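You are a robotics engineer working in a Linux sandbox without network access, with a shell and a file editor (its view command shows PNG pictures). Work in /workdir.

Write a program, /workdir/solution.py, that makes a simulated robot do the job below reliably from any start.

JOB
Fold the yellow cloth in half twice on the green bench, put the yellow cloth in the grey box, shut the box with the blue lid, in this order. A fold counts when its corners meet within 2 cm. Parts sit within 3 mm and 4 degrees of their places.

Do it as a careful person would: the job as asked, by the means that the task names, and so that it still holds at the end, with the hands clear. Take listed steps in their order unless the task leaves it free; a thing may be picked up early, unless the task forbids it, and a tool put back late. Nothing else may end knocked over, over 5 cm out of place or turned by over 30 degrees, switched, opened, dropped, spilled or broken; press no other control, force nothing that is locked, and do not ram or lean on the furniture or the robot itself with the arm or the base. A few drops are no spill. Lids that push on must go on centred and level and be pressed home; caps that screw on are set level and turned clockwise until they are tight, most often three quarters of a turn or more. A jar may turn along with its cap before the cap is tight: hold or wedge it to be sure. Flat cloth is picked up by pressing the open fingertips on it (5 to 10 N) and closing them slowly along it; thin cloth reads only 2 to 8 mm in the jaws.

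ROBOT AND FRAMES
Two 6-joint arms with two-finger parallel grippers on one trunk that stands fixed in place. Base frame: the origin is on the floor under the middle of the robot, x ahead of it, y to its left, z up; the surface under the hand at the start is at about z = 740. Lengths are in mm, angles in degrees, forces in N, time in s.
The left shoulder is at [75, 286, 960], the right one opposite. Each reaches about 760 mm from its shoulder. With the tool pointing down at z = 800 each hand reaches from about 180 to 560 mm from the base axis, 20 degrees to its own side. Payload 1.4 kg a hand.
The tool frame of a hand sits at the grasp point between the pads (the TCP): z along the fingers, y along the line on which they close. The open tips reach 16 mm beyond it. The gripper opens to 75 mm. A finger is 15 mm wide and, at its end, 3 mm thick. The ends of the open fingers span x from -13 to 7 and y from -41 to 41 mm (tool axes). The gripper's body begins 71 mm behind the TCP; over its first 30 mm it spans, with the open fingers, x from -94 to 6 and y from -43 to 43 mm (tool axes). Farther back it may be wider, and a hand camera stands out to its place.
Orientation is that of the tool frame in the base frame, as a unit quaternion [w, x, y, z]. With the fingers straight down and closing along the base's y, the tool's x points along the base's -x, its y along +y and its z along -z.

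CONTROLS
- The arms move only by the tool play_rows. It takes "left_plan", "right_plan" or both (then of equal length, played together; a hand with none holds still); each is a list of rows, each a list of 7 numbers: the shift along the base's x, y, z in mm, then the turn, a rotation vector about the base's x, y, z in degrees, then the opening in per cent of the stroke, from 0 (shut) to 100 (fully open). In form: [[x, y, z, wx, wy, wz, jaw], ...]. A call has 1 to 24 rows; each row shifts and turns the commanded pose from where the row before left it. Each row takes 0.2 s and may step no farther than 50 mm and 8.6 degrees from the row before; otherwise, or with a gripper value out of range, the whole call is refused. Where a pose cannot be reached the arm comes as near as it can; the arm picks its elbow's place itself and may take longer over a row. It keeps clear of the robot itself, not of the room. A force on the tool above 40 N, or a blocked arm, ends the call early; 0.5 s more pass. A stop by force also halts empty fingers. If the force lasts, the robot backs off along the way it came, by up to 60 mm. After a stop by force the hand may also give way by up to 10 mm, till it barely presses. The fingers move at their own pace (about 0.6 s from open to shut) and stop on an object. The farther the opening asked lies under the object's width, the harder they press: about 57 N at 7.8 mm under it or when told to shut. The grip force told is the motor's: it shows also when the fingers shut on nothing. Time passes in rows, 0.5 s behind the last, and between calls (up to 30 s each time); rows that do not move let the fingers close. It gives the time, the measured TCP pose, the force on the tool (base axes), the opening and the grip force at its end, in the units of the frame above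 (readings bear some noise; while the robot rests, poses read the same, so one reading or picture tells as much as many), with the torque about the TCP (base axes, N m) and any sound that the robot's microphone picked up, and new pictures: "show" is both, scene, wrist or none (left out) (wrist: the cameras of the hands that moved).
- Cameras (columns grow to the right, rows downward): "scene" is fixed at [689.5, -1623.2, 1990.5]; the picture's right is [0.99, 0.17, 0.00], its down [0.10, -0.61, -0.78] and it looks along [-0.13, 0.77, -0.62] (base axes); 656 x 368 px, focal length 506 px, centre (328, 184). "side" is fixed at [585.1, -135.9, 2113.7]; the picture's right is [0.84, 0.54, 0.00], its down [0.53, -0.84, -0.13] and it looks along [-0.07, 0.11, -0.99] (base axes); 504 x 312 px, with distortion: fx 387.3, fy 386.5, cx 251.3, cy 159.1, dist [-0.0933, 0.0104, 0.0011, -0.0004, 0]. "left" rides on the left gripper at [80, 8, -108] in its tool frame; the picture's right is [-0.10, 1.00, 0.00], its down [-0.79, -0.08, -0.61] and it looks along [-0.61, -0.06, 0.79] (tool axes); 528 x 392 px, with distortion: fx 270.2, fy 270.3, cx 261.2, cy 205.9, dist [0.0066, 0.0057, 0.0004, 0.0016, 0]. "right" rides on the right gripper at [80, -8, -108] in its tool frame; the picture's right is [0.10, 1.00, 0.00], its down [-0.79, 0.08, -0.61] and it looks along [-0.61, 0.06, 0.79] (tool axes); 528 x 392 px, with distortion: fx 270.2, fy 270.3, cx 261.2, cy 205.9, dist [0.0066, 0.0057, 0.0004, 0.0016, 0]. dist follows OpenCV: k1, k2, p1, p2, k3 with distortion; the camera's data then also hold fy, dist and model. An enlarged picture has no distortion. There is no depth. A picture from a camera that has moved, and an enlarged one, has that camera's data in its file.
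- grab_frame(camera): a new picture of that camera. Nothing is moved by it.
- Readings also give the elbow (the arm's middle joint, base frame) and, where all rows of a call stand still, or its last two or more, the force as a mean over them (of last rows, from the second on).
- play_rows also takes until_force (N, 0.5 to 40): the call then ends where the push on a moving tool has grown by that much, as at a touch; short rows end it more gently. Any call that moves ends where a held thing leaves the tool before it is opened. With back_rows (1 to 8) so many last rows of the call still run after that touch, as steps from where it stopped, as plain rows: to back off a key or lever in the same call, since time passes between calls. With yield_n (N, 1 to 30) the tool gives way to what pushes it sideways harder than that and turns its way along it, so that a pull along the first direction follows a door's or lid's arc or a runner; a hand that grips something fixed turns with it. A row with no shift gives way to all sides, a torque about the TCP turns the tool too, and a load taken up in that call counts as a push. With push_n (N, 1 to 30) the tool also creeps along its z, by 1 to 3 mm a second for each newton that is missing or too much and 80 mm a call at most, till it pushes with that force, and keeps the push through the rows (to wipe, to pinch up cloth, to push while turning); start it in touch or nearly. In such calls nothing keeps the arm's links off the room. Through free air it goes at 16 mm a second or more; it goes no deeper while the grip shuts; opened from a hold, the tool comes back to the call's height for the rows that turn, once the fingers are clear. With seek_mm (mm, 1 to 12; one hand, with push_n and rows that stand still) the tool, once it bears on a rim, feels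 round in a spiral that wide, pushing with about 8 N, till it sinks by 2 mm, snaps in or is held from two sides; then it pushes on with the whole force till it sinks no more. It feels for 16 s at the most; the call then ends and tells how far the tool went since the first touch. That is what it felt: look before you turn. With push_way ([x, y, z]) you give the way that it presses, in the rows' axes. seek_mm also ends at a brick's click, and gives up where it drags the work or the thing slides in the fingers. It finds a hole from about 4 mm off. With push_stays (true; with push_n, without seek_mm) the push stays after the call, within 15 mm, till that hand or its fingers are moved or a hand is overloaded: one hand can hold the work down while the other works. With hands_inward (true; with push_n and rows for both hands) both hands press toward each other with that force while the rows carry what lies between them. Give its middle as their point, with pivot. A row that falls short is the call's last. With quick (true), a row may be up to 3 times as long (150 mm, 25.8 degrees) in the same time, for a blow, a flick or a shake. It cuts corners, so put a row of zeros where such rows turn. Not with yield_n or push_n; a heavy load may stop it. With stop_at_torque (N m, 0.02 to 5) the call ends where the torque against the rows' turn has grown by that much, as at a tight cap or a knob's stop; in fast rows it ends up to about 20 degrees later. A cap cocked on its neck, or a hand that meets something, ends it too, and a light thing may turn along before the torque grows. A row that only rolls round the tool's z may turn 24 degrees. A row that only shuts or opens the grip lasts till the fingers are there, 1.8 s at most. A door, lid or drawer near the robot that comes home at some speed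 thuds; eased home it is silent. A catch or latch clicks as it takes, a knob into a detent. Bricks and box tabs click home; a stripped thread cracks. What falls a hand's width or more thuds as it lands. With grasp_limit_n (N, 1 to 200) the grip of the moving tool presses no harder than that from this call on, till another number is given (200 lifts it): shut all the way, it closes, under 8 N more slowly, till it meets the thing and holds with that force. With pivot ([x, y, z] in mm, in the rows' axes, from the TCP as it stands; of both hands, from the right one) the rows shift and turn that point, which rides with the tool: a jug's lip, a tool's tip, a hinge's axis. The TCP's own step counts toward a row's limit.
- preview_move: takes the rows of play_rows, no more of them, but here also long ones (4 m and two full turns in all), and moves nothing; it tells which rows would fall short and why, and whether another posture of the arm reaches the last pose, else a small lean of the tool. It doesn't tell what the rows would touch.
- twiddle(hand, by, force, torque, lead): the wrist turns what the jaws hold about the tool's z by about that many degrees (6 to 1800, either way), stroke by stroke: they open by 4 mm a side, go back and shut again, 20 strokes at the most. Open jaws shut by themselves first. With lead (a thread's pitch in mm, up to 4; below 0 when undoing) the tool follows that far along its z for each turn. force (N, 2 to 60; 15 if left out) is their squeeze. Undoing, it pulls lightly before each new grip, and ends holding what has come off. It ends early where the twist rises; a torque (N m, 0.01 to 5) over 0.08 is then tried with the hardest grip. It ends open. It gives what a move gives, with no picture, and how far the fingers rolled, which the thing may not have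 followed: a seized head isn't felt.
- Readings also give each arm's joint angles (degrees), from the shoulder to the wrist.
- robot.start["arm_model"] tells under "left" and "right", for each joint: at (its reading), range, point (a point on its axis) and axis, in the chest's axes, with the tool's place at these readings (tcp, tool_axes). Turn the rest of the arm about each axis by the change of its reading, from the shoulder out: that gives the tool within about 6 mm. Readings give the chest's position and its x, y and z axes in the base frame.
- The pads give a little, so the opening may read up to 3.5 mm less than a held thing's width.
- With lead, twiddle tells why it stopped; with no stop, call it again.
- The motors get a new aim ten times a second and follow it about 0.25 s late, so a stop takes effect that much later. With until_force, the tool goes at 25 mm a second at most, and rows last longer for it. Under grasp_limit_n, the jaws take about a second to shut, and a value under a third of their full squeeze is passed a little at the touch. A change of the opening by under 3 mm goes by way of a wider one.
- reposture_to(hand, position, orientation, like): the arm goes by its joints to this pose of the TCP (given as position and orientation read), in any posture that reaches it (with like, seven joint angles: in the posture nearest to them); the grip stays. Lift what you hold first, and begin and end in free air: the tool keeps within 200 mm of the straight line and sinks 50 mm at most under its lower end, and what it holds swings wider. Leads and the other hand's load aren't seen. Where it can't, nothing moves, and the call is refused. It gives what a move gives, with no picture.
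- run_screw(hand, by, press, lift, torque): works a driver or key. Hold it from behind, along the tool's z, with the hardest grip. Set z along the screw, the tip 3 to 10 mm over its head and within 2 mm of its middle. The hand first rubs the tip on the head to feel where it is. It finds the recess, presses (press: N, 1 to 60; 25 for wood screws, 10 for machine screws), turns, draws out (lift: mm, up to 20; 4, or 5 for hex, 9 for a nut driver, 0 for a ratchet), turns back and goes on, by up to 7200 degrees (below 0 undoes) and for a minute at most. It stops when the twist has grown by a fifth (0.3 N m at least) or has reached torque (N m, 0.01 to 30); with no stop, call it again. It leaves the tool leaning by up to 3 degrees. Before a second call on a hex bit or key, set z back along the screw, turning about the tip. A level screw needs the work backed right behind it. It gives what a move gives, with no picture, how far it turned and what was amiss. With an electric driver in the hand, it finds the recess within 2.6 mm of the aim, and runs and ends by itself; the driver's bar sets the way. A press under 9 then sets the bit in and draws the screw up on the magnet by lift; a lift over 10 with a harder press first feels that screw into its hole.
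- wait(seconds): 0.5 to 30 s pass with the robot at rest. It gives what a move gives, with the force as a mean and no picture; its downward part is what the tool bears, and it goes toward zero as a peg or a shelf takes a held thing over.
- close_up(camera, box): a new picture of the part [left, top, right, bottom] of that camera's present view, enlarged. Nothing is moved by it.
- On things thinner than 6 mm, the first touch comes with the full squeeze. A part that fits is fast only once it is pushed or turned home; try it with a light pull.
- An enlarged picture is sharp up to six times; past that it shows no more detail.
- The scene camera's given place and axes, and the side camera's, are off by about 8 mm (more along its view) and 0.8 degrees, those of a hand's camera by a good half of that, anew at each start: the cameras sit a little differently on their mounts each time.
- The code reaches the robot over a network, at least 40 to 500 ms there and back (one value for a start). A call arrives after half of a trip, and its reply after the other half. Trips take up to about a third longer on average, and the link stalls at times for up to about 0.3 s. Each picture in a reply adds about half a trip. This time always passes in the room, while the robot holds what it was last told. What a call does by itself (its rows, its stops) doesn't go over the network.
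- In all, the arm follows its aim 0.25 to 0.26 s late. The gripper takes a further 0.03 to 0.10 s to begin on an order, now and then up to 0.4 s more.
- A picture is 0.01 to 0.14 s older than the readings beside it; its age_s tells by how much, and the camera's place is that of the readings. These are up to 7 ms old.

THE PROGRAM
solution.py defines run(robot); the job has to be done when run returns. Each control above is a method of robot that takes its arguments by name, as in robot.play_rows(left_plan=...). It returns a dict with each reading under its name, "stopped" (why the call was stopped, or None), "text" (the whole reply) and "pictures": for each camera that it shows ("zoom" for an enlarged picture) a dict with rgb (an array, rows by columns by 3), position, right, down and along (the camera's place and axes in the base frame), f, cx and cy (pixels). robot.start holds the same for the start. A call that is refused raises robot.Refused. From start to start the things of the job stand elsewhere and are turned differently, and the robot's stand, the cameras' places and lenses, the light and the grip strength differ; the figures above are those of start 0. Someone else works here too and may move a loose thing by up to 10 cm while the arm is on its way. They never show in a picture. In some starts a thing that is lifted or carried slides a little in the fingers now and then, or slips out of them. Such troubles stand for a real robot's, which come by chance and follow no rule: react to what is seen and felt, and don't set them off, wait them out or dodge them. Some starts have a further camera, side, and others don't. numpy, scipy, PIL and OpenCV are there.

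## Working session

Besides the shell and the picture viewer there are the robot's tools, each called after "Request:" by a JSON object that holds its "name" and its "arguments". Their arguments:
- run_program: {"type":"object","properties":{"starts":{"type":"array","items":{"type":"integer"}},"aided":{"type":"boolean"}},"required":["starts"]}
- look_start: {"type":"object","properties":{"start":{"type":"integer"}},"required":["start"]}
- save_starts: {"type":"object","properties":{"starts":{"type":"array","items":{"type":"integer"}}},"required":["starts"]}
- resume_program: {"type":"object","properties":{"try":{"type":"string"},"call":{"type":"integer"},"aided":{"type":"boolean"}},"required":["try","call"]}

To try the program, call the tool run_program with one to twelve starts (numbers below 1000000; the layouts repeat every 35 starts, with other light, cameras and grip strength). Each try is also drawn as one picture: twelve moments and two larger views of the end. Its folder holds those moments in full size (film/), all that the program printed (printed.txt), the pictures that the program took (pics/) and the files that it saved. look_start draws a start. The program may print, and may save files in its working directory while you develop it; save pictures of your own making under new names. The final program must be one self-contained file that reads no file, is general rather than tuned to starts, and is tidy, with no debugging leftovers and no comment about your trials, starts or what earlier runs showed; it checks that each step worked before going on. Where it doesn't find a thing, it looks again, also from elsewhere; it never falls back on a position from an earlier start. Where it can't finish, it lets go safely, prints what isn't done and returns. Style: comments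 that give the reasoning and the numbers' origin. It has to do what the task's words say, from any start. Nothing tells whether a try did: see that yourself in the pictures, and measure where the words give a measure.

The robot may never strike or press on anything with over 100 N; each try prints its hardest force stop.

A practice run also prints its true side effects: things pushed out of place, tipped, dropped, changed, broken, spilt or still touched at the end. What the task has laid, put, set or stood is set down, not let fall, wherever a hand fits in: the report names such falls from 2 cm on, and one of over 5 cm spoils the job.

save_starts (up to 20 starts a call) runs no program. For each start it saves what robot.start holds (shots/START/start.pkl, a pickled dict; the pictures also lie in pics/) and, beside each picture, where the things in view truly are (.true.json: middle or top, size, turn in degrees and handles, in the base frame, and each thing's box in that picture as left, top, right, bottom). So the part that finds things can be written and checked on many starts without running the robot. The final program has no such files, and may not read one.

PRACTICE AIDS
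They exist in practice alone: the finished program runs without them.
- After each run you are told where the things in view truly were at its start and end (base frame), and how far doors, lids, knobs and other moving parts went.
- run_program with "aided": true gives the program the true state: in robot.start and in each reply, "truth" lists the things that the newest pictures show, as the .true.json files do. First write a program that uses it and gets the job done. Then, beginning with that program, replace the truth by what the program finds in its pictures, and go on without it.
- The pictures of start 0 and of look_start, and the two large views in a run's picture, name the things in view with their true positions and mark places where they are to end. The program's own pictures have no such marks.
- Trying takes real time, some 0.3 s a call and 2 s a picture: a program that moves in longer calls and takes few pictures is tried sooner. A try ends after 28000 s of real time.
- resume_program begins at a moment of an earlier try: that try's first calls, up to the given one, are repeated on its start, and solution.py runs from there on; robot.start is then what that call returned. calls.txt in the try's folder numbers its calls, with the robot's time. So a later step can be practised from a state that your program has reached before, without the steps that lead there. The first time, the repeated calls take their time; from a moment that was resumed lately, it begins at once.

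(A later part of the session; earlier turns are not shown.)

View /workdir/dev/m.png

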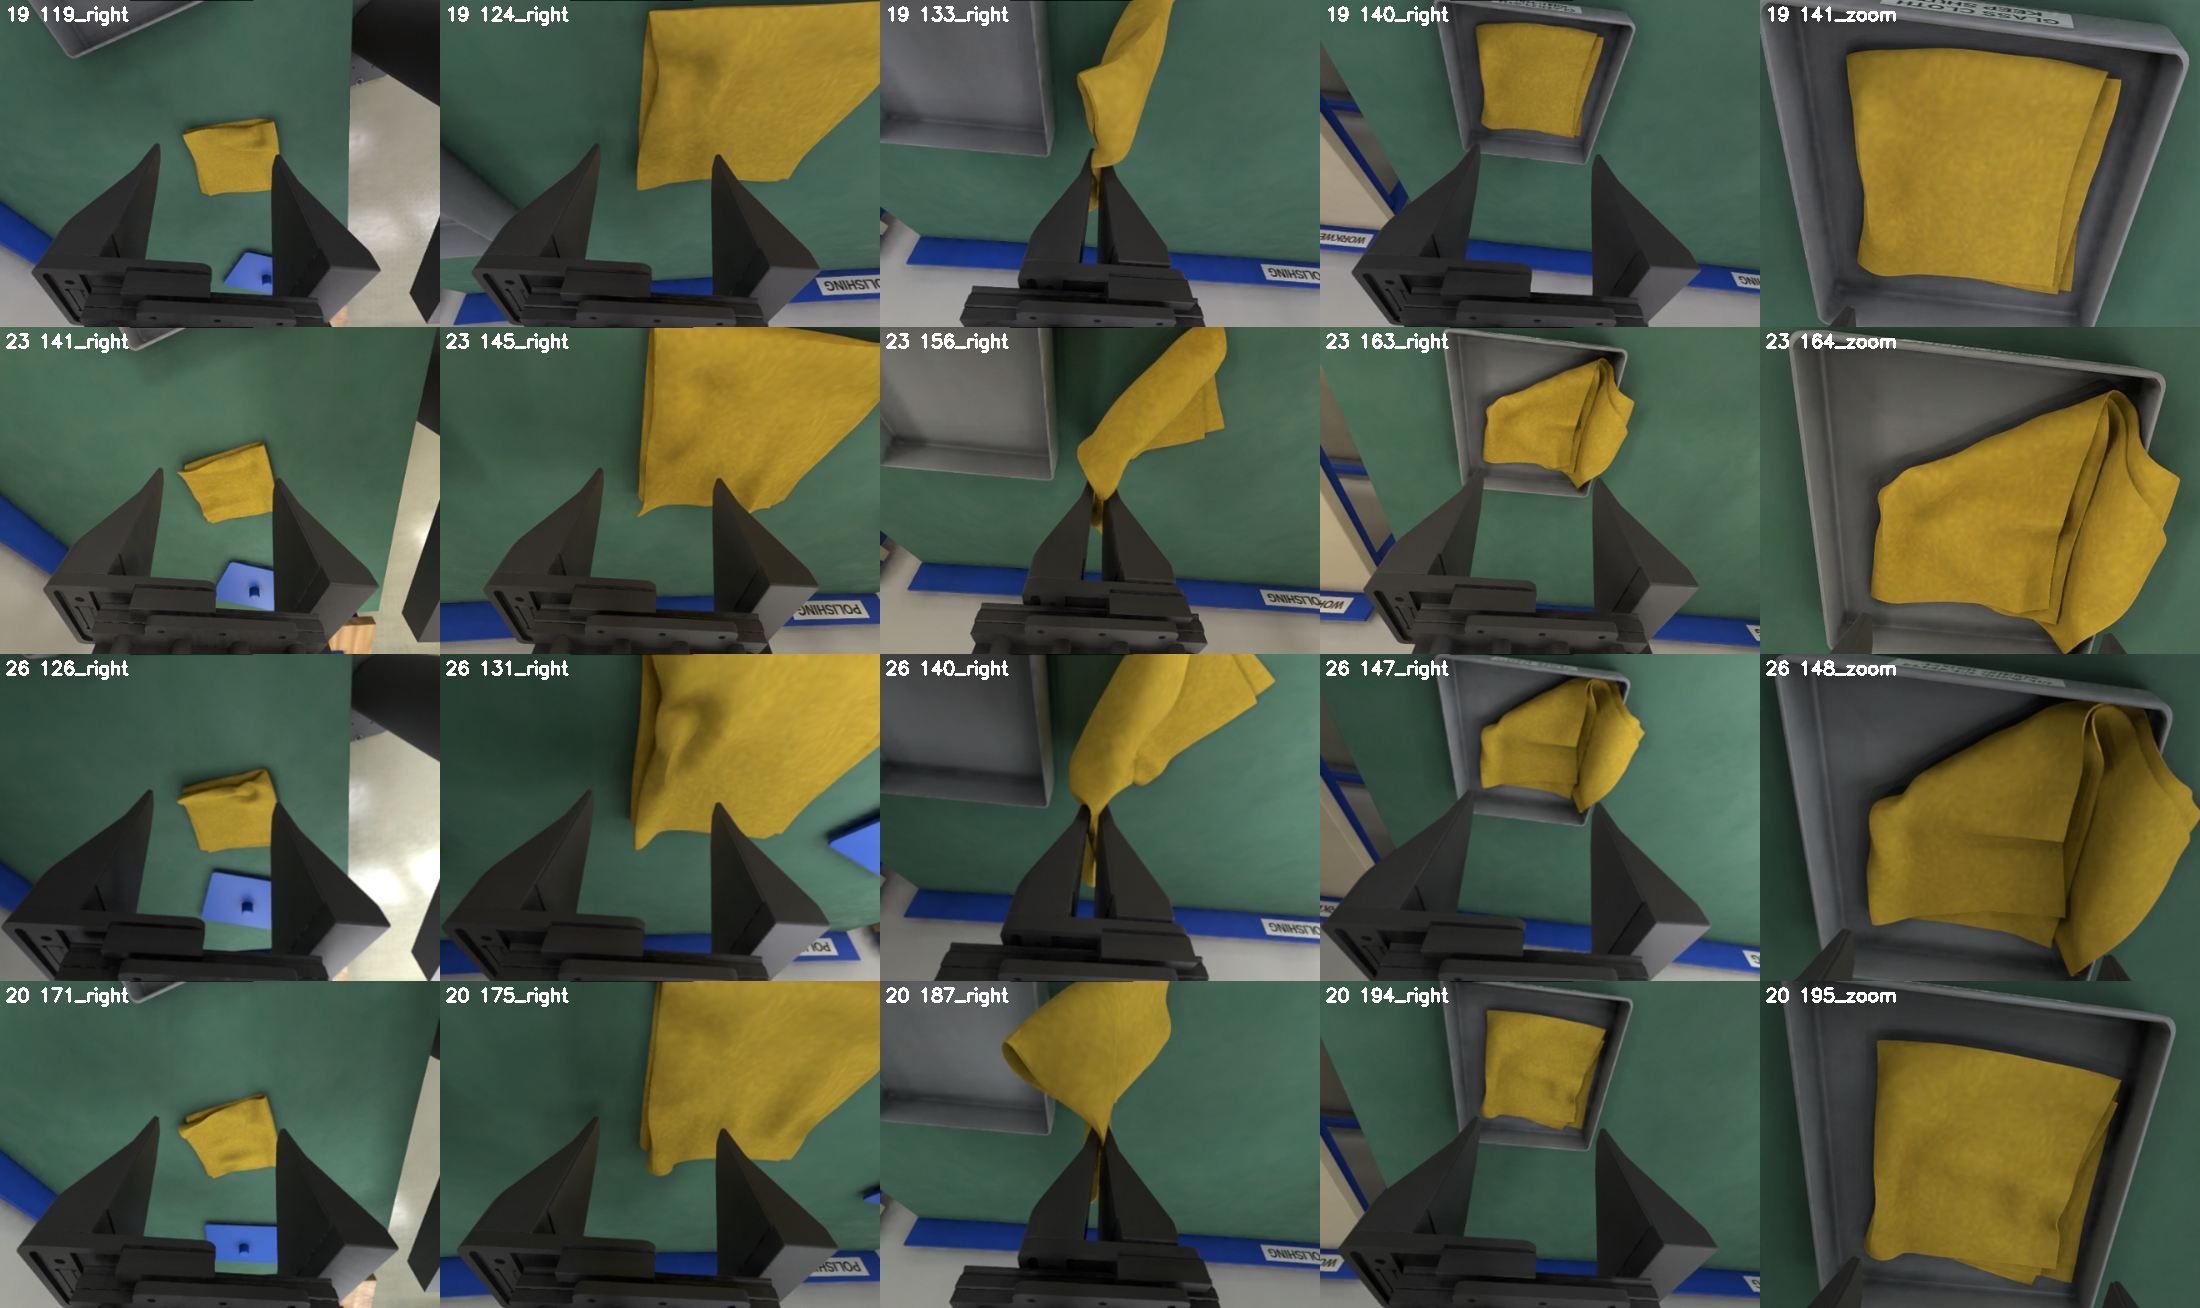

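```bash
cd /workdir && wc -l src/*.py && cat src/a_base.py
```

```text
   864 src/a_base.py
   155 src/b_job.py
   582 src/c_cloth.py
   198 src/d_lid.py
   158 src/dbg.py
  1957 total
"""Fold the yellow cloth in half twice, put it in the grey box and shut the box with the blue lid.

The arms' readings are some millimetres and degrees off, so both hand cameras first look at the
flat cloth from several sides, and the arms' errors are fitted till all those views agree.

Each fold is made the way a towel is folded: the hands pinch the cloth at the two ends of the
crease, lift it so that the halves hang face to face, and lay it down while drawing it along.
The right hand then takes the packet by its closed side and trails it into the box, and sets the
lid on by its knob. A lid on the far left is first passed to the middle by the left hand.

Every round of a step begins by looking, so that it checks the round before it and takes up
whatever has slipped or been moved meanwhile.

Lengths are in mm, angles in degrees, forces in N, all in the base frame. A pose is a pair
(place, rotation matrix); for a hand, the place is that of the fingertips unless said otherwise.
"""
import math
import re
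from collections import namedtuple

import cv2
import numpy as np
from scipy import ndimage
from scipy.spatial.transform import Rotation

UP = np.array([0.0, 0.0, 1.0])
AHEAD = np.array([1.0, 0.0, 0.0])
DOWN = np.diag([-1.0, 1.0, -1.0])  # The tool's axes with the fingers down, closing along y.

# The gripper, from the robot's description; points are in tool axes.
STROKE = 75.0
EMPTY = 0.8  # Shut on nothing it reads under 0.5, on cloth 2 or more.
TIP = np.array([4.0, 0.0, 16.0])  # Midway between the fingertips.
APEX = np.array([7.0, 38.5, 14.0])  # The end of an open finger, as the hand camera sees it.
# Cross sections of the hand and its camera: z, least x, greatest x, least half width.
HULL = [(16, -13, 7, 0), (-12, -35, 15, 10), (-40, -60, 22, 20), (-71, -94, 30, 43), (-101, -94, 105, 43)]

JOINTS = [0, 1, 3, 4, 5, 6]  # Of the seven angles read, the third is always zero.
# N m per radian: the torque that a joint reads over the angle by which it trails its command.
STIFFNESS = np.array([80.0, 80.0, 80.0, 10.0, 10.0, 10.0])
# What is unknown about an arm: six joint offsets, the sag of the three pitch joints (degrees per
# N m), shift and turn of the camera on its mount, and the shift of the arm's base. The sigmas add
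# up to the stated 2 to 6 degrees at the tool, and 4 mm and half a degree at the camera.
ERROR_MEAN = np.r_[np.zeros(6), 0.04, 0.06, 0.45, np.zeros(9)]
ERROR_SIGMA = np.r_[1.5, 1.5, 1.5, 3, 3, 3, 0.03, 0.04, 0.2, 4, 4, 8, 0.5, 0.5, 0.5, 15, 15, 15]
PLAY = np.array([0.2, 0.15, 0.15, 0.25, 0.25, 0.3])  # Backlash: differs from picture to picture.
# Ways to give in where a pose is out of reach, least first: (size, outward tilt, twist).
EASINGS = sorted((math.hypot(tilt, twist), tilt, twist) for tilt in range(-30, 55, 5) for twist in range(0, 40, 6))

EDGE_TERMS = 5  # Sine terms for one wavy edge of the cloth.
# A map of all the bench that the arms reach, about as fine as a pixel of the fixed cameras.
CELL = 4.0
GRID = np.stack(np.meshgrid(np.arange(140, 900, CELL), np.arange(-640, 640, CELL), 0.0, indexing="ij"), -1)[:, :, 0]

# Box and lid are rounded squares, sized as the cameras measure them: half the side, corner radius,
# depth of the outer wall, height of the top when on the bench, and height of the knob above that.
Slab = namedtuple("Slab", "name colour half radius depth top knob")
LID = Slab("lid", "blue", 102.0, 10.0, 3.0, 9.0, 26.0)
BOX = Slab("box", "grey", 100.0, 9.0, 45.0, 45.0, 0.0)
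KNOB = 13.0  # Half the knob's width.


class Trouble(Exception):
    """A round of a step did not work."""


# ---------------------------------------------------------------------------------------- geometry

def turn(degrees):
    return cv2.Rodrigues(np.radians(np.asarray(degrees, float)))[0]


def turn_vector(matrix):
    return np.degrees(Rotation.from_matrix(matrix).as_rotvec())


def unit(v):
    return np.asarray(v, float) / np.linalg.norm(v)


def heading(degrees):
    return np.array([np.cos(np.radians(degrees)), np.sin(np.radians(degrees)), 0.0])


def bearing(v):
    return np.degrees(np.arctan2(v[1], v[0]))


def wrap(degrees, period=360.0):
    return (degrees + period / 2) % period - period / 2


def between(a, b, t):
    return a[0] + t * (b[0] - a[0]), turn(t * turn_vector(b[1] @ a[1].T)) @ a[1]


def hand_axes(yaw=0.0, tilt=0.0):
    """Fingers down, their tips swung out by `tilt` towards the heading `yaw`, closing across it."""
    return turn([0, 0, yaw]) @ turn([0, -tilt, 0]) @ DOWN


def fit(blocks, mean, sigma, scales):
    """Gauss-Newton with a Gaussian prior. A block is (residual function, indices of its unknowns).

    Each pass weighs the residuals by a Cauchy loss of the next scale: wide ones first pull the fit
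    in from afar, narrow ones then shut out the outliers."""
    x = np.array(mean, float)
    weight = 1.0 / np.asarray(sigma, float) ** 2
    for scale in scales:
        normal, slope = np.diag(weight), weight * (x - mean)
        for function, index in blocks:
            own = x[index]
            miss = function(own)
            if len(miss) == 0:
                continue
            jac = np.array([function(own + 1e-3 * e) - miss for e in np.eye(len(own))]).T / 1e-3
            trust = 1.0 / (1.0 + (miss / scale) ** 2)
            normal[np.ix_(index, index)] += jac.T @ (jac * trust[:, None])
            slope[index] += jac.T @ (trust * miss)
        x -= np.linalg.solve(normal, slope)
    return x


# ---------------------------------------------------------------------------------------- the arms

class Arm:
    """One arm: its kinematics, its fitted errors and its latest readings."""

    def __init__(self, name, start):
        self.name = name
        self.side = 1 if name == "left" else -1
        model, chest = start["arm_model"][name], np.array(start["chest position"])
        self.zero = np.array(model["at"])[JOINTS]
        self.limits = np.array(model["range"])[JOINTS]
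        self.points = np.array(model["point"])[JOINTS] + chest
        self.axes = np.array([unit(a) for a in np.array(model["axis"])[JOINTS]])
        self.tool = (np.array(model["tcp"]) + chest,
                     Rotation.from_matrix(np.array(model["tool_axes"]).T).as_matrix())
        self.base = self.points[0]
        # With the upper arm upright, the forearm level and the hand down, the links can be read off.
        place, rot, points, _ = self.chain(np.array([0, 0, 90, 90, 90, 0]))
        self.shoulder = points[1] - self.base
        self.wrist = rot.T @ (np.array([points[5][0], place[1], points[4][2]]) - place)
        forearm = points[3] - points[2]
        self.lengths = points[2][2] - points[1][2], np.linalg.norm(forearm), points[3][2] - points[4][2]
        self.crook = math.atan2(forearm[2], forearm[0])
        self.errors = ERROR_MEAN.copy()
        self.trim = np.zeros(6)  # Added to the commanded angles to make up for friction on the spot.
        self.read(start)
        self.command = self.chain(self.angles)[:2]  # The TCP pose to which the next row is added.
        self.adrift = True  # Whether the robot's own commanded pose may differ from that.
        self.jaw = self.width
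        place, axes = camera_pose(start["pictures"][name])
        self.mount = (self.command[1].T @ (place - self.command[0]), self.command[1].T @ axes)

    def read(self, reply):
        self.angles = np.array(reply[self.name + "_joint angles"])[JOINTS]
        self.width = reply[self.name + "_gripper_width"]
        self.force = np.array(reply[self.name + "_ft_force"])  #D

    def holds(self):
        return self.width > max(EMPTY, self.jaw + 1)

    def chain(self, angles):
        """The TCP's place and axes at these angles, and a point and the axis of each joint."""
        rot, shift, points, axes = np.eye(3), np.zeros(3), [], []
        for point, axis, angle in zip(self.points, self.axes, angles - self.zero):
            points.append(rot @ point + shift)
            axes.append(rot @ axis)
            rot = rot @ turn(axis * angle)
            shift = points[-1] - rot @ point
        return rot @ self.tool[0] + shift, rot @ self.tool[1], np.array(points), np.array(axes)

    def moments(self, angles):
        """Gravity's torque on the pitch joints. Rough weights will do, as the sag per N m is fitted."""
        place, rot, points, axes = self.chain(angles)
        masses = [(2, points[2], 9.0), (3, points[3], 8.0), (6, place + rot @ [-40, 0, -120], 12.0)]
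        return np.array([sum(np.cross(at - points[j], -UP * newtons) @ axes[j] / 1000
                             for link, at, newtons in masses if link > j) for j in (1, 2, 3)])

    def slack(self, angles, errors=None, moments=None):
        """How far the true joint angles lie from those read."""
        errors = self.errors if errors is None else errors
        moments = self.moments(angles) if moments is None else moments
        return errors[:6] + np.r_[0, errors[6:9] * moments, 0, 0]

    def pose(self):
        """Where the fingertips truly are."""
        place, rot = self.chain(self.angles + self.slack(self.angles))[:2]
        return place + self.errors[15:] + rot @ TIP, rot

    def tip(self):
        return self.pose()[0]

    def lens(self, errors):
        """The camera's pose in the tool frame."""
        return self.mount[0] + self.mount[1] @ errors[9:12], self.mount[1] @ turn(errors[12:15])

    def camera(self, angles, errors=None, moments=None, play=0.0):
        """The camera's true pose at these readings."""
        errors = self.errors if errors is None else errors
        place, rot = self.chain(angles + self.slack(angles, errors, moments) + play)[:2]
        offset, axes = self.lens(errors)
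        return place + errors[15:] + rot @ offset, rot @ axes

    def solve(self, tip, rot, margin=0.0):
        """True joint angles for a pose, elbow up, or None if they come within `margin` of a limit.

        The first joint swings the arm's plane through the wrist; the next three pitch in that plane."""
        wrist = tip - self.errors[15:] + rot @ (self.wrist - TIP) - self.base
        swing = math.atan2(wrist[1], wrist[0])
        cos, sin = math.cos(swing), math.sin(swing)
        x, _, z = (np.array([[cos, sin, 0], [-sin, cos, 0], [0, 0, 1]]) @ rot).T
        pitch = math.atan2(z[0], z[2]) % (2 * math.pi)
        level = np.array([math.cos(pitch), 0, -math.sin(pitch)])
        roll = math.atan2(x @ [-z[1] * math.sin(pitch), math.hypot(z[0], z[2]), -z[1] * math.cos(pitch)], x @ level)
        upper, fore, link = self.lengths
        out = math.hypot(wrist[0], wrist[1]) - self.shoulder[0] - link * math.sin(pitch)
        high = wrist[2] - self.shoulder[2] - link * math.cos(pitch)
        bend = (out ** 2 + high ** 2 - upper ** 2 - fore ** 2) / (2 * upper * fore)
        if abs(bend) > math.cos(math.radians(3 * margin)):
            return None
        bend = math.acos(bend)
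        lift = math.atan2(out, high) - math.atan2(fore * math.sin(bend), upper + fore * math.cos(bend))
        elbow = bend + self.crook
        angles = np.degrees([-self.side * swing, lift, elbow, pitch - lift - elbow,
                             math.pi / 2 + self.side * math.asin(z[1]), -self.side * roll])
        inside = (angles > self.limits[:, 0] + margin).all() and (angles < self.limits[:, 1] - margin).all()
        return angles if inside else None

    def reaches(self, tip, rot, margin=6.0):
        """Whether the joints allow a pose, with camera and palm outside the zone that the robot
        keeps free round its shoulders and trunk."""
        place = tip - rot @ TIP
        camera, palm = place + rot @ self.mount[0] - self.base, place - 160 * rot[:, 2]
        clear = (camera[0] > 138 or camera[2] > 50) and palm[0] > (252 if abs(palm[1]) < 200 else 225)
        return clear and self.solve(tip, rot, margin) is not None

    def ease(self, tip, rot):
        """The reachable axes nearest to the wanted ones, and how far they differ."""
        swing = bearing(tip - self.base)
        back = -np.sign(wrap(bearing(-rot[:, 0]) - swing))
        for cost, tilt, twist in EASINGS:
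            axes = turn(heading(swing - 90) * tilt) @ turn(UP * back * twist) @ rot
            if self.reaches(tip, axes):
                return axes, cost
        return rot, np.inf

    def aim(self, tip, rot):
        """What the joints must read for the fingertips to be truly in this pose."""
        angles = self.solve(tip, rot)
        if angles is None:
            raise Trouble(f"the {self.name} hand cannot reach {np.round(tip)}")
        return angles - self.slack(angles)

    def order(self, tip, rot, push=None):
        """The TCP pose to command. The joints are springs, so a force is had by bending them."""
        angles = self.aim(tip, rot)
        if push is not None:
            points, axes = self.chain(angles)[2:]
            angles = angles + np.degrees(np.cross(axes, tip - points) @ push / 1000 / STIFFNESS)
        return self.chain(angles + self.trim)[:2]


def eased(poses):
    """Here and below, `poses` maps one or both arms to a pose; `stations` is a list of such."""
    return {arm: (tip, arm.ease(tip, rot)[0]) for arm, (tip, rot) in poses.items()}


def shifted(poses, shift):
    return {arm: (tip + shift, rot) for arm, (tip, rot) in poses.items()}


def raised(poses, height):
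    return eased(shifted(poses, UP * height))


def hull(stations, jaw):
    """Points on the outside of the hands at these stations."""
    local = np.array([(x, sign * max(half, jaw / 2 + 4), z) for z, low, high, half in HULL
                      for x in np.linspace(low, high, 5) for sign in (-1, 0, 1)]) - TIP
    return np.vstack([tip + local @ rot.T for poses in stations for tip, rot in poses.values()])


def viewpoint(arm, target, distance, yaw, tilt=0.0, ahead=22.0):
    """A pose from which the hand camera sees the target `ahead` degrees off the tool's z, or None.

    The picture spans 2 to 74 degrees, and the fingers come into it at 33."""
    outward = heading(bearing(target - arm.base))
    for spare in (20, 0):
        for extra in range(0, 60, 5):
            rot = turn(np.cross(outward, UP) * extra) @ hand_axes(yaw, tilt)
            sight = rot @ [-np.sin(np.radians(ahead)), 0, np.cos(np.radians(ahead))]
            tip = target - distance * sight + rot @ (TIP - arm.mount[0])
            if arm.reaches(tip, rot) and arm.reaches(tip + spare * outward, rot):
                return tip, rot
    return None


# ---------------------------------------------------------------------------------------- pictures

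def camera_pose(picture):
    axes = np.c_[picture["right"], picture["down"], picture["along"]]
    return np.array(picture["position"], float), Rotation.from_matrix(axes).as_matrix()


class View:
    """A picture, its camera and its colour masks. A hand camera's pose comes from its fitted arm."""
< truncated lines 316-601 >
...> low) & (out < high))
            score = score * cv2.filter2D(np.float32(share), -1, zone / zone.sum(), borderType=cv2.BORDER_CONSTANT)
        if score.max() > best[0]:
            best = score.max(), (GRID.reshape(-1, 3)[score.argmax()] + UP * height, turn(UP * yaw))
    note("spot", slab.name, best[0], best[1] and (best[1][0], bearing(best[1][1][:, 0])))  #D
    return best[1] if best[0] > least else None


def trace_slab(views, slab, guess, sigma):
    """Fits the silhouette of the box or lid, beginning within 25 mm of it.

    `sigma` says how well the guess is known (three shifts, three turns). Gives the pose of the
    middle of its top, and how many of its four sides were seen to fit."""
    rays = [view.rays(view.slab_border(slab)) @ view.axes.T for view in views]
    eyes = np.vstack([np.tile(view.place, (len(own), 1)) for view, own in zip(views, rays)])
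    rays = np.vstack(rays)
    steep = rays[:, 2] < -0.3
    eyes, rays = eyes[steep], rays[steep]

    def pose(x):
        return guess[0] + x[:3], turn(x[3:]) @ guess[1]

    def grazes(x):
        """By how much each sight line misses the wall, and where it comes nearest to it."""
        place, rot = pose(x)
        start, way = (eyes - place) @ rot, rays @ rot
        depth = (np.linspace(0, -slab.depth, 2 + int(slab.depth / 6)) - start[:, 2:]) / way[:, 2:]
        points = start[:, None, :2] + way[:, None, :2] * depth[..., None]
        corner = np.abs(points) - (slab.half - slab.radius)
        out = np.linalg.norm(np.maximum(corner, 0), axis=-1) + np.minimum(corner.max(axis=-1), 0) - slab.radius
        return out.min(axis=1), points[np.arange(len(out)), out.argmin(axis=1)]

    near = np.abs(grazes(np.zeros(6))[0]) < 25
    eyes, rays = eyes[near], rays[near]
    x = fit([(lambda x: grazes(x)[0], np.arange(6))], np.zeros(6), sigma, [15, 10, 6, 3, 2, 1, 1, 0.7])
    out, points = grazes(x)
    sides = np.bincount(np.round(bearing(points[np.abs(out) < 1.5].T) / 90).astype(int) % 4, minlength=4)
    note("trace", slab.name, pose(x)[0], turn_vector(pose(x)[1]), sides, len(out))  #D
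    return pose(x), int((sides >= 10).sum())


def outline_corners(mask, steps):
    """Where the outline of a mask bends outward by over 28 degrees within 4 mm; wavy edges bend less."""
    contour = max(cv2.findContours(np.uint8(mask), cv2.RETR_EXTERNAL, cv2.CHAIN_APPROX_NONE)[0], key=len)
    outline = ndimage.gaussian_filter1d(steps[contour[::-1, 0]], 1.5, axis=0, mode="wrap")
    ways = bearing((outline - np.roll(outline, 7, axis=0)).T)
    bend = wrap(np.roll(ways, -7) - ways)
    inside = np.abs(outline).max(axis=1) < steps[-1] - 4
    return outline[(bend > 28) & (bend == ndimage.maximum_filter1d(bend, 15, mode="wrap")) & inside]


def layer_corners(flat, steps):
    """The corners of the layers in a plan view of the packet's loose corner, the top layer's first.

    The view has four pixels to the millimetre, and the packet comes in at its first row and column.
    The edge of a layer is a line a few per cent darker than the cloth round it; these lines cut
    the cloth into faces, and the top layer is the largest face."""
    red, green, blue = cv2.split(cv2.GaussianBlur(np.float32(flat), (0, 0), 1.0))
    cloth = red - blue > max(15, 0.3 * np.percentile(red - blue, 90))
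    if not 0.15 < cloth.mean() < 0.7:
        return None
    inside = np.float32(ndimage.binary_erosion(cloth, iterations=3, border_value=1))

    def light(sigma):
        return ndimage.gaussian_filter((red + green) * inside, sigma) / (ndimage.gaussian_filter(inside, sigma) + 1e-6)

    # Smoothing along the two ways in which edges run lifts them out of the camera's grain.
    dark = 1 - np.minimum(light((1.2, 6)), light((6, 1.2))) / (light(10) + 1e-6)
    lines, _ = ndimage.label((dark > 0.02) | (inside == 0))
    smooth = (lines == 0) | (np.bincount(lines.ravel())[lines] < 300)
    faces, _ = ndimage.label(cv2.erode(np.uint8(smooth), np.ones((25, 25))))  # Seals gaps of 6 mm in a line.
    corners = []
    for face in 1 + np.argsort(-np.bincount(faces.ravel())[1:]):
        rows, columns = np.nonzero(cv2.dilate(np.uint8(faces == face), np.ones((31, 31))))
        row, column = np.c_[rows, columns][np.argmax(rows + columns)]
        # A lower face ends in a corner only if it is stout there and has more cloth beyond it;
        # else it is a sliver that just runs out, or its corner is part of the outline.
        stout = ((rows > row - 44) & (columns > column - 44)).sum() > 0.85 * 44 ** 2
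        if not corners or (stout and min(row, column) > 100 and cloth[row, min(column + 8, len(steps) - 1)]):
            corners.append(steps[[column, row]])
    if not corners:
        return None
    corners += [tip for tip in outline_corners(cloth, steps) if np.linalg.norm(tip - corners, axis=1).min() > 3]
    return np.array(corners)


# ------------------------------------------------------------------------------------------ moving

class Rig:
    """The robot, and what is known of the bench."""

    def __init__(self, robot):
        self.robot = robot
        self.reply = robot.start
        self.left, self.right = self.arms = [Arm(name, robot.start) for name in ("left", "right")]
        self.fixed = [name for name in ("scene", "side") if name in robot.start["pictures"]]
        self.bench = 740.0  # As the task gives it; the survey refines it.
        self.free = np.zeros(GRID.shape[:2], bool)  # Where bare bench or cloth has been seen.
        self.places = {"cloth": None, "box": None, "lid": None}  # Where to look first.
        self.size = None  # The side of the flat cloth, once surveyed.
        self.turns = 0  # Quarter turns that the flat cloth is still to get.
        self.pinches = 0  # How often the flat cloth has been pinched.
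        self.spread = None  # How far apart the corners of the folded cloth were last seen.

    def play(self, commands, jaws=None, **options):
        """Plays one commanded TCP pose (and opening) per row; tells whether the hands got through."""
        count, done = len(next(iter(commands.values()))), 0
        while done < count:
            batch, plans = range(done, min(done + 24, count)), {}
            for arm, poses in commands.items():
                rows = plans[arm.name + "_plan"] = []
                for k in batch:
                    arm.jaw = arm.jaw if jaws is None else jaws[k]
                    step = np.r_[poses[k][0] - arm.command[0], turn_vector(poses[k][1] @ arm.command[1].T)]
                    step /= max(1.0, np.linalg.norm(step[:3]) / 49, np.linalg.norm(step[3:]) / 8.5)  # A row's limits.
                    rows.append([*step.tolist(), float(np.clip(100 * arm.jaw / STROKE, 0, 100))])
                    arm.command = arm.command[0] + step[:3], turn(step[3:]) @ arm.command[1]
            self.reply = self.robot.play_rows(**plans, **options)
            for arm in self.arms:
                arm.read(self.reply)
            stopped, text, done = self.reply["stopped"] or "", self.reply["text"], batch.stop
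            if not stopped and "out of reach" not in text:
                continue
            stop_note(self, commands)  #D
            # A row that falls a little short on the way does no harm, but the commanded pose is lost.
            lag = max(np.linalg.norm(arm.chain(arm.angles)[0] - arm.command[0]) for arm in commands)
            short = max(map(float, re.findall(r"short by ([\d.]+) mm", text)), default=0.0)
            far = short > 12 or (lag > 40 and not stopped)
            for arm in commands:
                if stopped or far or arm.name + " hand out of reach" in text:
                    arm.command, arm.adrift = arm.chain(arm.angles)[:2], True
            # Cloth that only settles in the jaws is also reported as having left them.
            row = re.search(r"row (\d+)", stopped)
            if row and "left the tool" in stopped and all(arm.width > EMPTY for arm in commands):
                done = batch.start + int(row.group(1))
            elif stopped or far:
                return False
        return True

    def follow(self, tracks, speed, jaw=None, **options):
        """Passes each arm's list of commanded TCP poses in step, at `speed` mm/s, easing in and out."""
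        tracks = {arm: [arm.command] + list(track) for arm, track in tracks.items()}
        rows = np.max([[max(np.linalg.norm(b[0] - a[0]) / (0.2 * speed),
                            np.linalg.norm(turn_vector(b[1] @ a[1].T)) / min(8.0, 0.1 * speed), 1e-6)
                        for a, b in zip(track, track[1:])] for track in tracks.values()], axis=0)
        marks = np.r_[0, np.cumsum(rows)]
        pace = np.ones(int(np.ceil(marks[-1])) + 1)
        pace[0] = pace[-1] = 0.5
        where = np.interp(np.cumsum(pace) / pace.sum() * marks[-1], marks, np.arange(len(marks)))
        legs = np.minimum(where.astype(int), len(rows) - 1)
        commands = {arm: [between(track[k], track[k + 1], w - k) for k, w in zip(legs, where)]
                    for arm, track in tracks.items()}
        return self.play(commands, None if jaw is None else [jaw] * len(where), **options)

    def move(self, stations, speed, jaw=None):
        """Takes the fingertips through the stations in straight lines."""
        if not self.follow({arm: [arm.order(*poses[arm]) for poses in stations] for arm in stations[0]}, speed, jaw):
            raise Trouble("a move was cut short")

    def swing(self, poses, jaw=None, speed=220.0):
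        """Goes through free air by the joints, which keeps them in range, never dipping under either end."""
        tracks = {}
        for arm, (tip, rot) in poses.items():
            arm.trim = np.zeros(6)
            goal = arm.aim(tip, rot)
            track = [arm.chain(arm.angles + t * (goal - arm.angles))[:2] for t in np.linspace(0, 1, 9)]
            floor = min(track[0][0][2], track[-1][0][2])
            tracks[arm] = [(place + UP * max(0.0, floor - place[2]), axes) for place, axes in track[1:]]
        if not self.follow(tracks, speed, jaw):
            return False
        for arm in poses:
            if arm.adrift:
                self.anchor(arm)
        return True

    def travel(self, poses, jaw=None):
        """A swing that has to arrive; where the robot got in its own way, it goes on from there."""
        for speed in (220.0, 150.0, 100.0):
            if self.swing(poses, jaw, speed):
                return
            if self.reply["stopped"]:
                break
        raise Trouble("a hand did not get to its place")

    def anchor(self, arm):
        """Rows are relative; one move to an absolute pose makes the commanded pose known again."""
        x, y, z, w = Rotation.from_matrix(arm.command[1]).as_quat()
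        try:
            self.reply = self.robot.reposture_to(hand=arm.name, position=arm.command[0].tolist(),
                                                 orientation=[w, x, y, z], like=self.reply[arm.name + "_joint angles"])
        except self.robot.Refused:
            return
        arm.read(self.reply)
        arm.adrift = False

    def allows(self, stations):
        """Asks the robot whether it would pass these stations clear of itself."""
        plans = {}
        for arm in stations[0]:
            if any(arm.solve(*poses[arm]) is None for poses in stations):
                return False
            track = [arm.command] + [arm.order(*poses[arm]) for poses in stations]
            jaw = min(100.0, 100 * arm.jaw / STROKE)
            plans[arm.name + "_plan"] = [[*(b[0] - a[0]).tolist(), *turn_vector(b[1] @ a[1].T).tolist(), jaw]
                                         for a, b in zip(track, track[1:])]
        return "fall short" not in self.robot.preview_move(**plans)["text"]

    def settle(self, poses, tolerance=1.0):
        """Friction stops the joints short; adds most of what each one misses to its command."""
        for _ in range(3):
            off = {arm: pose for arm, pose in poses.items()
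                   if np.linalg.norm((arm.tip() - pose[0]) * [1, 1, 0.5]) > tolerance
                   or np.linalg.norm(turn_vector(arm.pose()[1] @ pose[1].T)) > 0.5 * tolerance}
            if not off:
                break
            for arm, pose in off.items():
                arm.trim = np.clip(arm.trim + 0.8 * (arm.aim(*pose) - arm.angles), -2, 2)
            self.play({arm: [arm.order(*pose)] * 2 for arm, pose in off.items()})
        show(self, "settled", list(poses), poses)  #D

    def press(self, poses, force):
        """Lowers the fingertips on to what lies at the poses and bears down on it."""
        tracks = {arm: [arm.order(tip - UP, rot), arm.order(tip, rot, -force * UP)]
                  for arm, (tip, rot) in poses.items()}
        if not self.follow(tracks, 40.0):
            raise Trouble("the hand met something on its way down")

    def hold(self, arms, jaws):
        """Stands still, with one row for each opening."""
        return self.play({arm: [arm.command] * len(jaws) for arm in arms}, jaws)

    def home(self, arm):
        """A pose in front of the shoulder, clear of the other hand and of all that is on the bench."""
        return np.array([280.0, arm.side * 330.0, self.bench + 220]), hand_axes()

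    def look(self, arm):
        return View(self.robot.grab_frame(camera=arm.name)["pictures"][arm.name], arm)

    def look_fixed(self):
        return [View(self.robot.grab_frame(camera=name)["pictures"][name]) for name in self.fixed]

    def chart(self, views):
        """Brings the map of the free bench up to date as far as the views show it."""
        free, taken = False, False
        for view in views:
            pixels = view.pixels(GRID + UP * self.bench)
            free = free | view.at(view.green | view.yellow, pixels)
            taken = taken | view.at(view.blue | view.grey, pixels)
        self.free = np.where(free | taken, free, self.free.ravel()).reshape(self.free.shape)

    def room(self):
        """A function: how far points lie inside the free part of the bench (below 0: outside)."""
        free = ndimage.binary_closing(self.free, iterations=2)
        depth = CELL * (ndimage.distance_transform_edt(free) - ndimage.distance_transform_edt(~free))
        return lambda points: ndimage.map_coordinates(depth, ((points - GRID[0, 0])[:, :2] / CELL).T,
                                                      order=1, mode="nearest")

    def gap(self, points):
        """How near the points come to the box, the lid or its knob."""
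        least = np.inf
        for slab in (BOX, LID):
            pose = self.places[slab.name]
            if pose is not None:
                local = (points - pose[0]) @ pose[1]
                for half, top in ((slab.half, 0.0), (KNOB, slab.knob)):
                    out = np.c_[np.abs(local[:, :2]) - half, local[:, 2] - top]
                    distances = np.linalg.norm(np.maximum(out, 0), axis=1) + np.minimum(out.max(axis=1), 0)
                    least = min(least, distances.min())
        return least
```

```bash
cd /workdir && cat src/b_job.py
```

```text
# ----------------------------------------------------------------------------------------- looking

# Views for the calibration, mirrored for the two hands. They differ in distance, yaw and tilt so
# that each joint's error shows apart, and the near ones have cloth behind the fingertips.
# (target ahead of the cloth's middle, target to the hand's side, distance, yaw, tilt, ahead)
SURVEY = [(0, 120, 380, -10, 0, 18), (0, 120, 330, -95, 0, 20), (60, 130, 260, 45, -10, 15),
          (40, 90, 230, -25, 20, 31), (-90, 160, 260, -50, 0, 15)]
SEARCH = [(400, 150), (600, 150), (400, 400), (600, 400)]  # Mirrored, these views cover the bench.


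def view_from(rig, goals):
    """Takes the hands to their viewpoints, where there are any, lets them come to rest and looks."""
    goals = {arm: goal for arm, goal in goals.items() if goal is not None}
    if goals:
        jaw = min(arm.jaw if arm.holds() else STROKE for arm in goals)
        rig.swing(goals, jaw)
        rig.hold(list(goals), [jaw])
    return [rig.look(arm) for arm in goals]


def search(rig, finder):
    """Looks all over the bench, first with the fixed cameras, till the finder gives something."""
    views = rig.look_fixed()
    for x, y in SEARCH:
        found = finder(views)
        if found is not None:
            return found
        views += view_from(rig, {arm: viewpoint(arm, np.array([x, arm.side * y, rig.bench]), 400, 0)
                                 for arm in rig.arms})
    return finder(views)


def map_bench(rig, views, least):
    """Notes the free bench, and the box and the lid where they show with this score."""
    rig.chart(views)
    for slab in (BOX, LID):
        rig.places[slab.name] = spot_slab(views, slab, rig.bench + slab.top, least) or rig.places[slab.name]


def survey(rig):
    """Finds the flat cloth, calibrates the arms on it and gives its outline."""
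    for _ in range(3):
        corners = search(rig, lambda views: find_cloth(views, rig.bench))
        if corners is None:
            raise Trouble("the cloth is not to be seen")
        views = []
        for forward, outward, distance, yaw, tilt, ahead in SURVEY:
            views += view_from(rig, {arm: viewpoint(arm, corners.mean(axis=0) + [forward, arm.side * outward, 0],
                                                    distance, arm.side * yaw, tilt, ahead) for arm in rig.arms})
        corners = find_cloth(views, rig.bench)
        if corners is None or len({view.arm for view in views}) < 2:
            continue
        sheet, agreed = calibrate(rig.arms, views, corners)
        if agreed:
            rig.bench = sheet.middle[2]
            for view in views:
                view.place, view.axes = view.arm.camera(view.angles)
            map_bench(rig, views, 0.25)
            rig.places["cloth"], rig.size = sheet.middle, sheet.lengths.mean()
            return sheet
        for arm in rig.arms:
            arm.errors = ERROR_MEAN.copy()
    raise Trouble("the pictures of the cloth do not agree")


def inspect(rig):
    """The cloth's outline as both hands see it from above; looks again if it lies off the middle."""
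    for _ in range(3):
        middle = rig.places["cloth"]
        views = view_from(rig, {arm: viewpoint(arm, middle + [0, arm.side * 120, 0], 350, -65 * arm.side, ahead=19)
                                for arm in rig.arms})
        map_bench(rig, views, 0.45)
        corners = find_cloth(views, rig.bench)
        if corners is None:
            corners = search(rig, lambda views: find_cloth(views, rig.bench))
            if corners is None:
                break
            rig.places["cloth"] = corners.mean(axis=0)
            continue
        sheet = trace_sheet(views, corners, 10.0)  # A crease stands about 10 mm high.
        rig.places["cloth"] = sheet.middle
        note("inspect", np.round(sheet.corners[:, :2]).tolist(), sheet.lengths, sheet.warp()); draw(rig, views, sheet, "inspect")  #D
        if np.linalg.norm(sheet.middle - middle) < 50:
            return sheet
    raise Trouble("the cloth is not to be seen")


def locate(rig, slab, arm):
    """The pose of the box or lid as one hand's camera sees it from above, and that view."""
    for _ in range(4):
        guess = rig.places[slab.name] or search(rig, lambda views: spot_slab(views, slab, rig.bench + slab.top))
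        if guess is None:
            break
        views = view_from(rig, {arm: viewpoint(arm, guess[0], 310, 0, -10, 21)})
        for view in views: keep(view.rgb, "locate")  #D
        pose = rig.places[slab.name] = spot_slab(views, slab, guess[0][2]) if views else None
        if pose is not None and np.linalg.norm(pose[0] - guess[0]) < 40:
            pose, sides = trace_slab(views, slab, pose, [10, 10, 1.5, 0.2, 0.2, 5])
            if sides >= 3:
                rig.chart(views)
                rig.places[slab.name] = pose
                return pose, views[0]
    raise Trouble(f"the {slab.name} is not to be seen")


def lies_still(views, sheet):
    """Whether the cloth is still there: no bench shows just inside its outline."""
    points = np.array([sheet.on_edge(k, share) - 9 * sheet.normals[k] + 2 * UP
                       for k in range(4) for share in np.linspace(0.1, 0.9, 9)])
    return sum(view.at(view.green, view.pixels(points)).sum() for view in views) < 3


def flaps(rig, arm, inward, way):
    """How far the cloth reaches to either side of a hand's pinch, where its end is in sight.

    It is measured along a line that passes the fingers at the offset `inward`."""
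    start = arm.tip() * [1, 1, 0] + UP * (rig.bench + 2) + inward
    view, steps, lengths = rig.look(arm), np.arange(40, 200, 1.0), []
    for sign in (-1, 1):
        pixels = view.pixels(start + np.outer(steps, sign * way))
        cloth = np.nonzero(view.at(view.yellow, pixels))[0]
        if len(cloth) and view.at(view.green, pixels[cloth[-1]:cloth[-1] + 12]).any():
            lengths.append(steps[cloth[-1]])
    return lengths


def edge_shift(view, point, inward, half, height):
    """How far inward of a point the cloth's outline passes, or None where it is not seen there."""
    seen = view.on_level(view.cloth_border(1), point[2] + height) - point
    seen = seen[(np.abs(seen @ np.cross(UP, inward)) < half) & (np.abs(seen @ inward) < 16)]
    return np.median(seen @ inward) if len(seen) >= 8 else None


def loose_corners(rig, arm, near, ahead, tilt=0.0):
    """The packet's loose corners round the point `near`, as far as they show, the top one first.

    The camera looks from the packet's open side, from where the layers' edges stand out."""
    goal = viewpoint(arm, near, 200, max(-115, bearing(near - arm.base) - 100), tilt, 18)
    if goal is None:
        raise Trouble("the corners of the cloth are out of sight")
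    view = view_from(rig, {arm: goal, **{other: rig.home(other) for other in rig.arms if other is not arm}})[0]
    steps, axes = np.arange(-50, 50, 0.25), np.array([ahead, np.cross(UP, ahead)])
    grid = near + np.stack(np.meshgrid(steps, steps), -1) @ axes
    pixels = np.clip(view.pixels(grid), 0, view.rgb.shape[1::-1])
    window = np.r_[pixels.min(axis=0), pixels.max(axis=0)].round().astype(int).tolist()
    zoom = View(rig.robot.close_up(camera=arm.name, box=window)["pictures"]["zoom"], arm)
    flat = cv2.remap(zoom.rgb, np.float32(zoom.pixels(grid).reshape(*grid.shape[:2], 2)), None,
                     cv2.INTER_LINEAR, borderMode=cv2.BORDER_REPLICATE)
    corners = layer_corners(flat, steps)
    tips_picture(flat, corners)  #D
    if corners is None:
        raise Trouble("the corners of the cloth are not where they were")
    return near + corners @ axes
```

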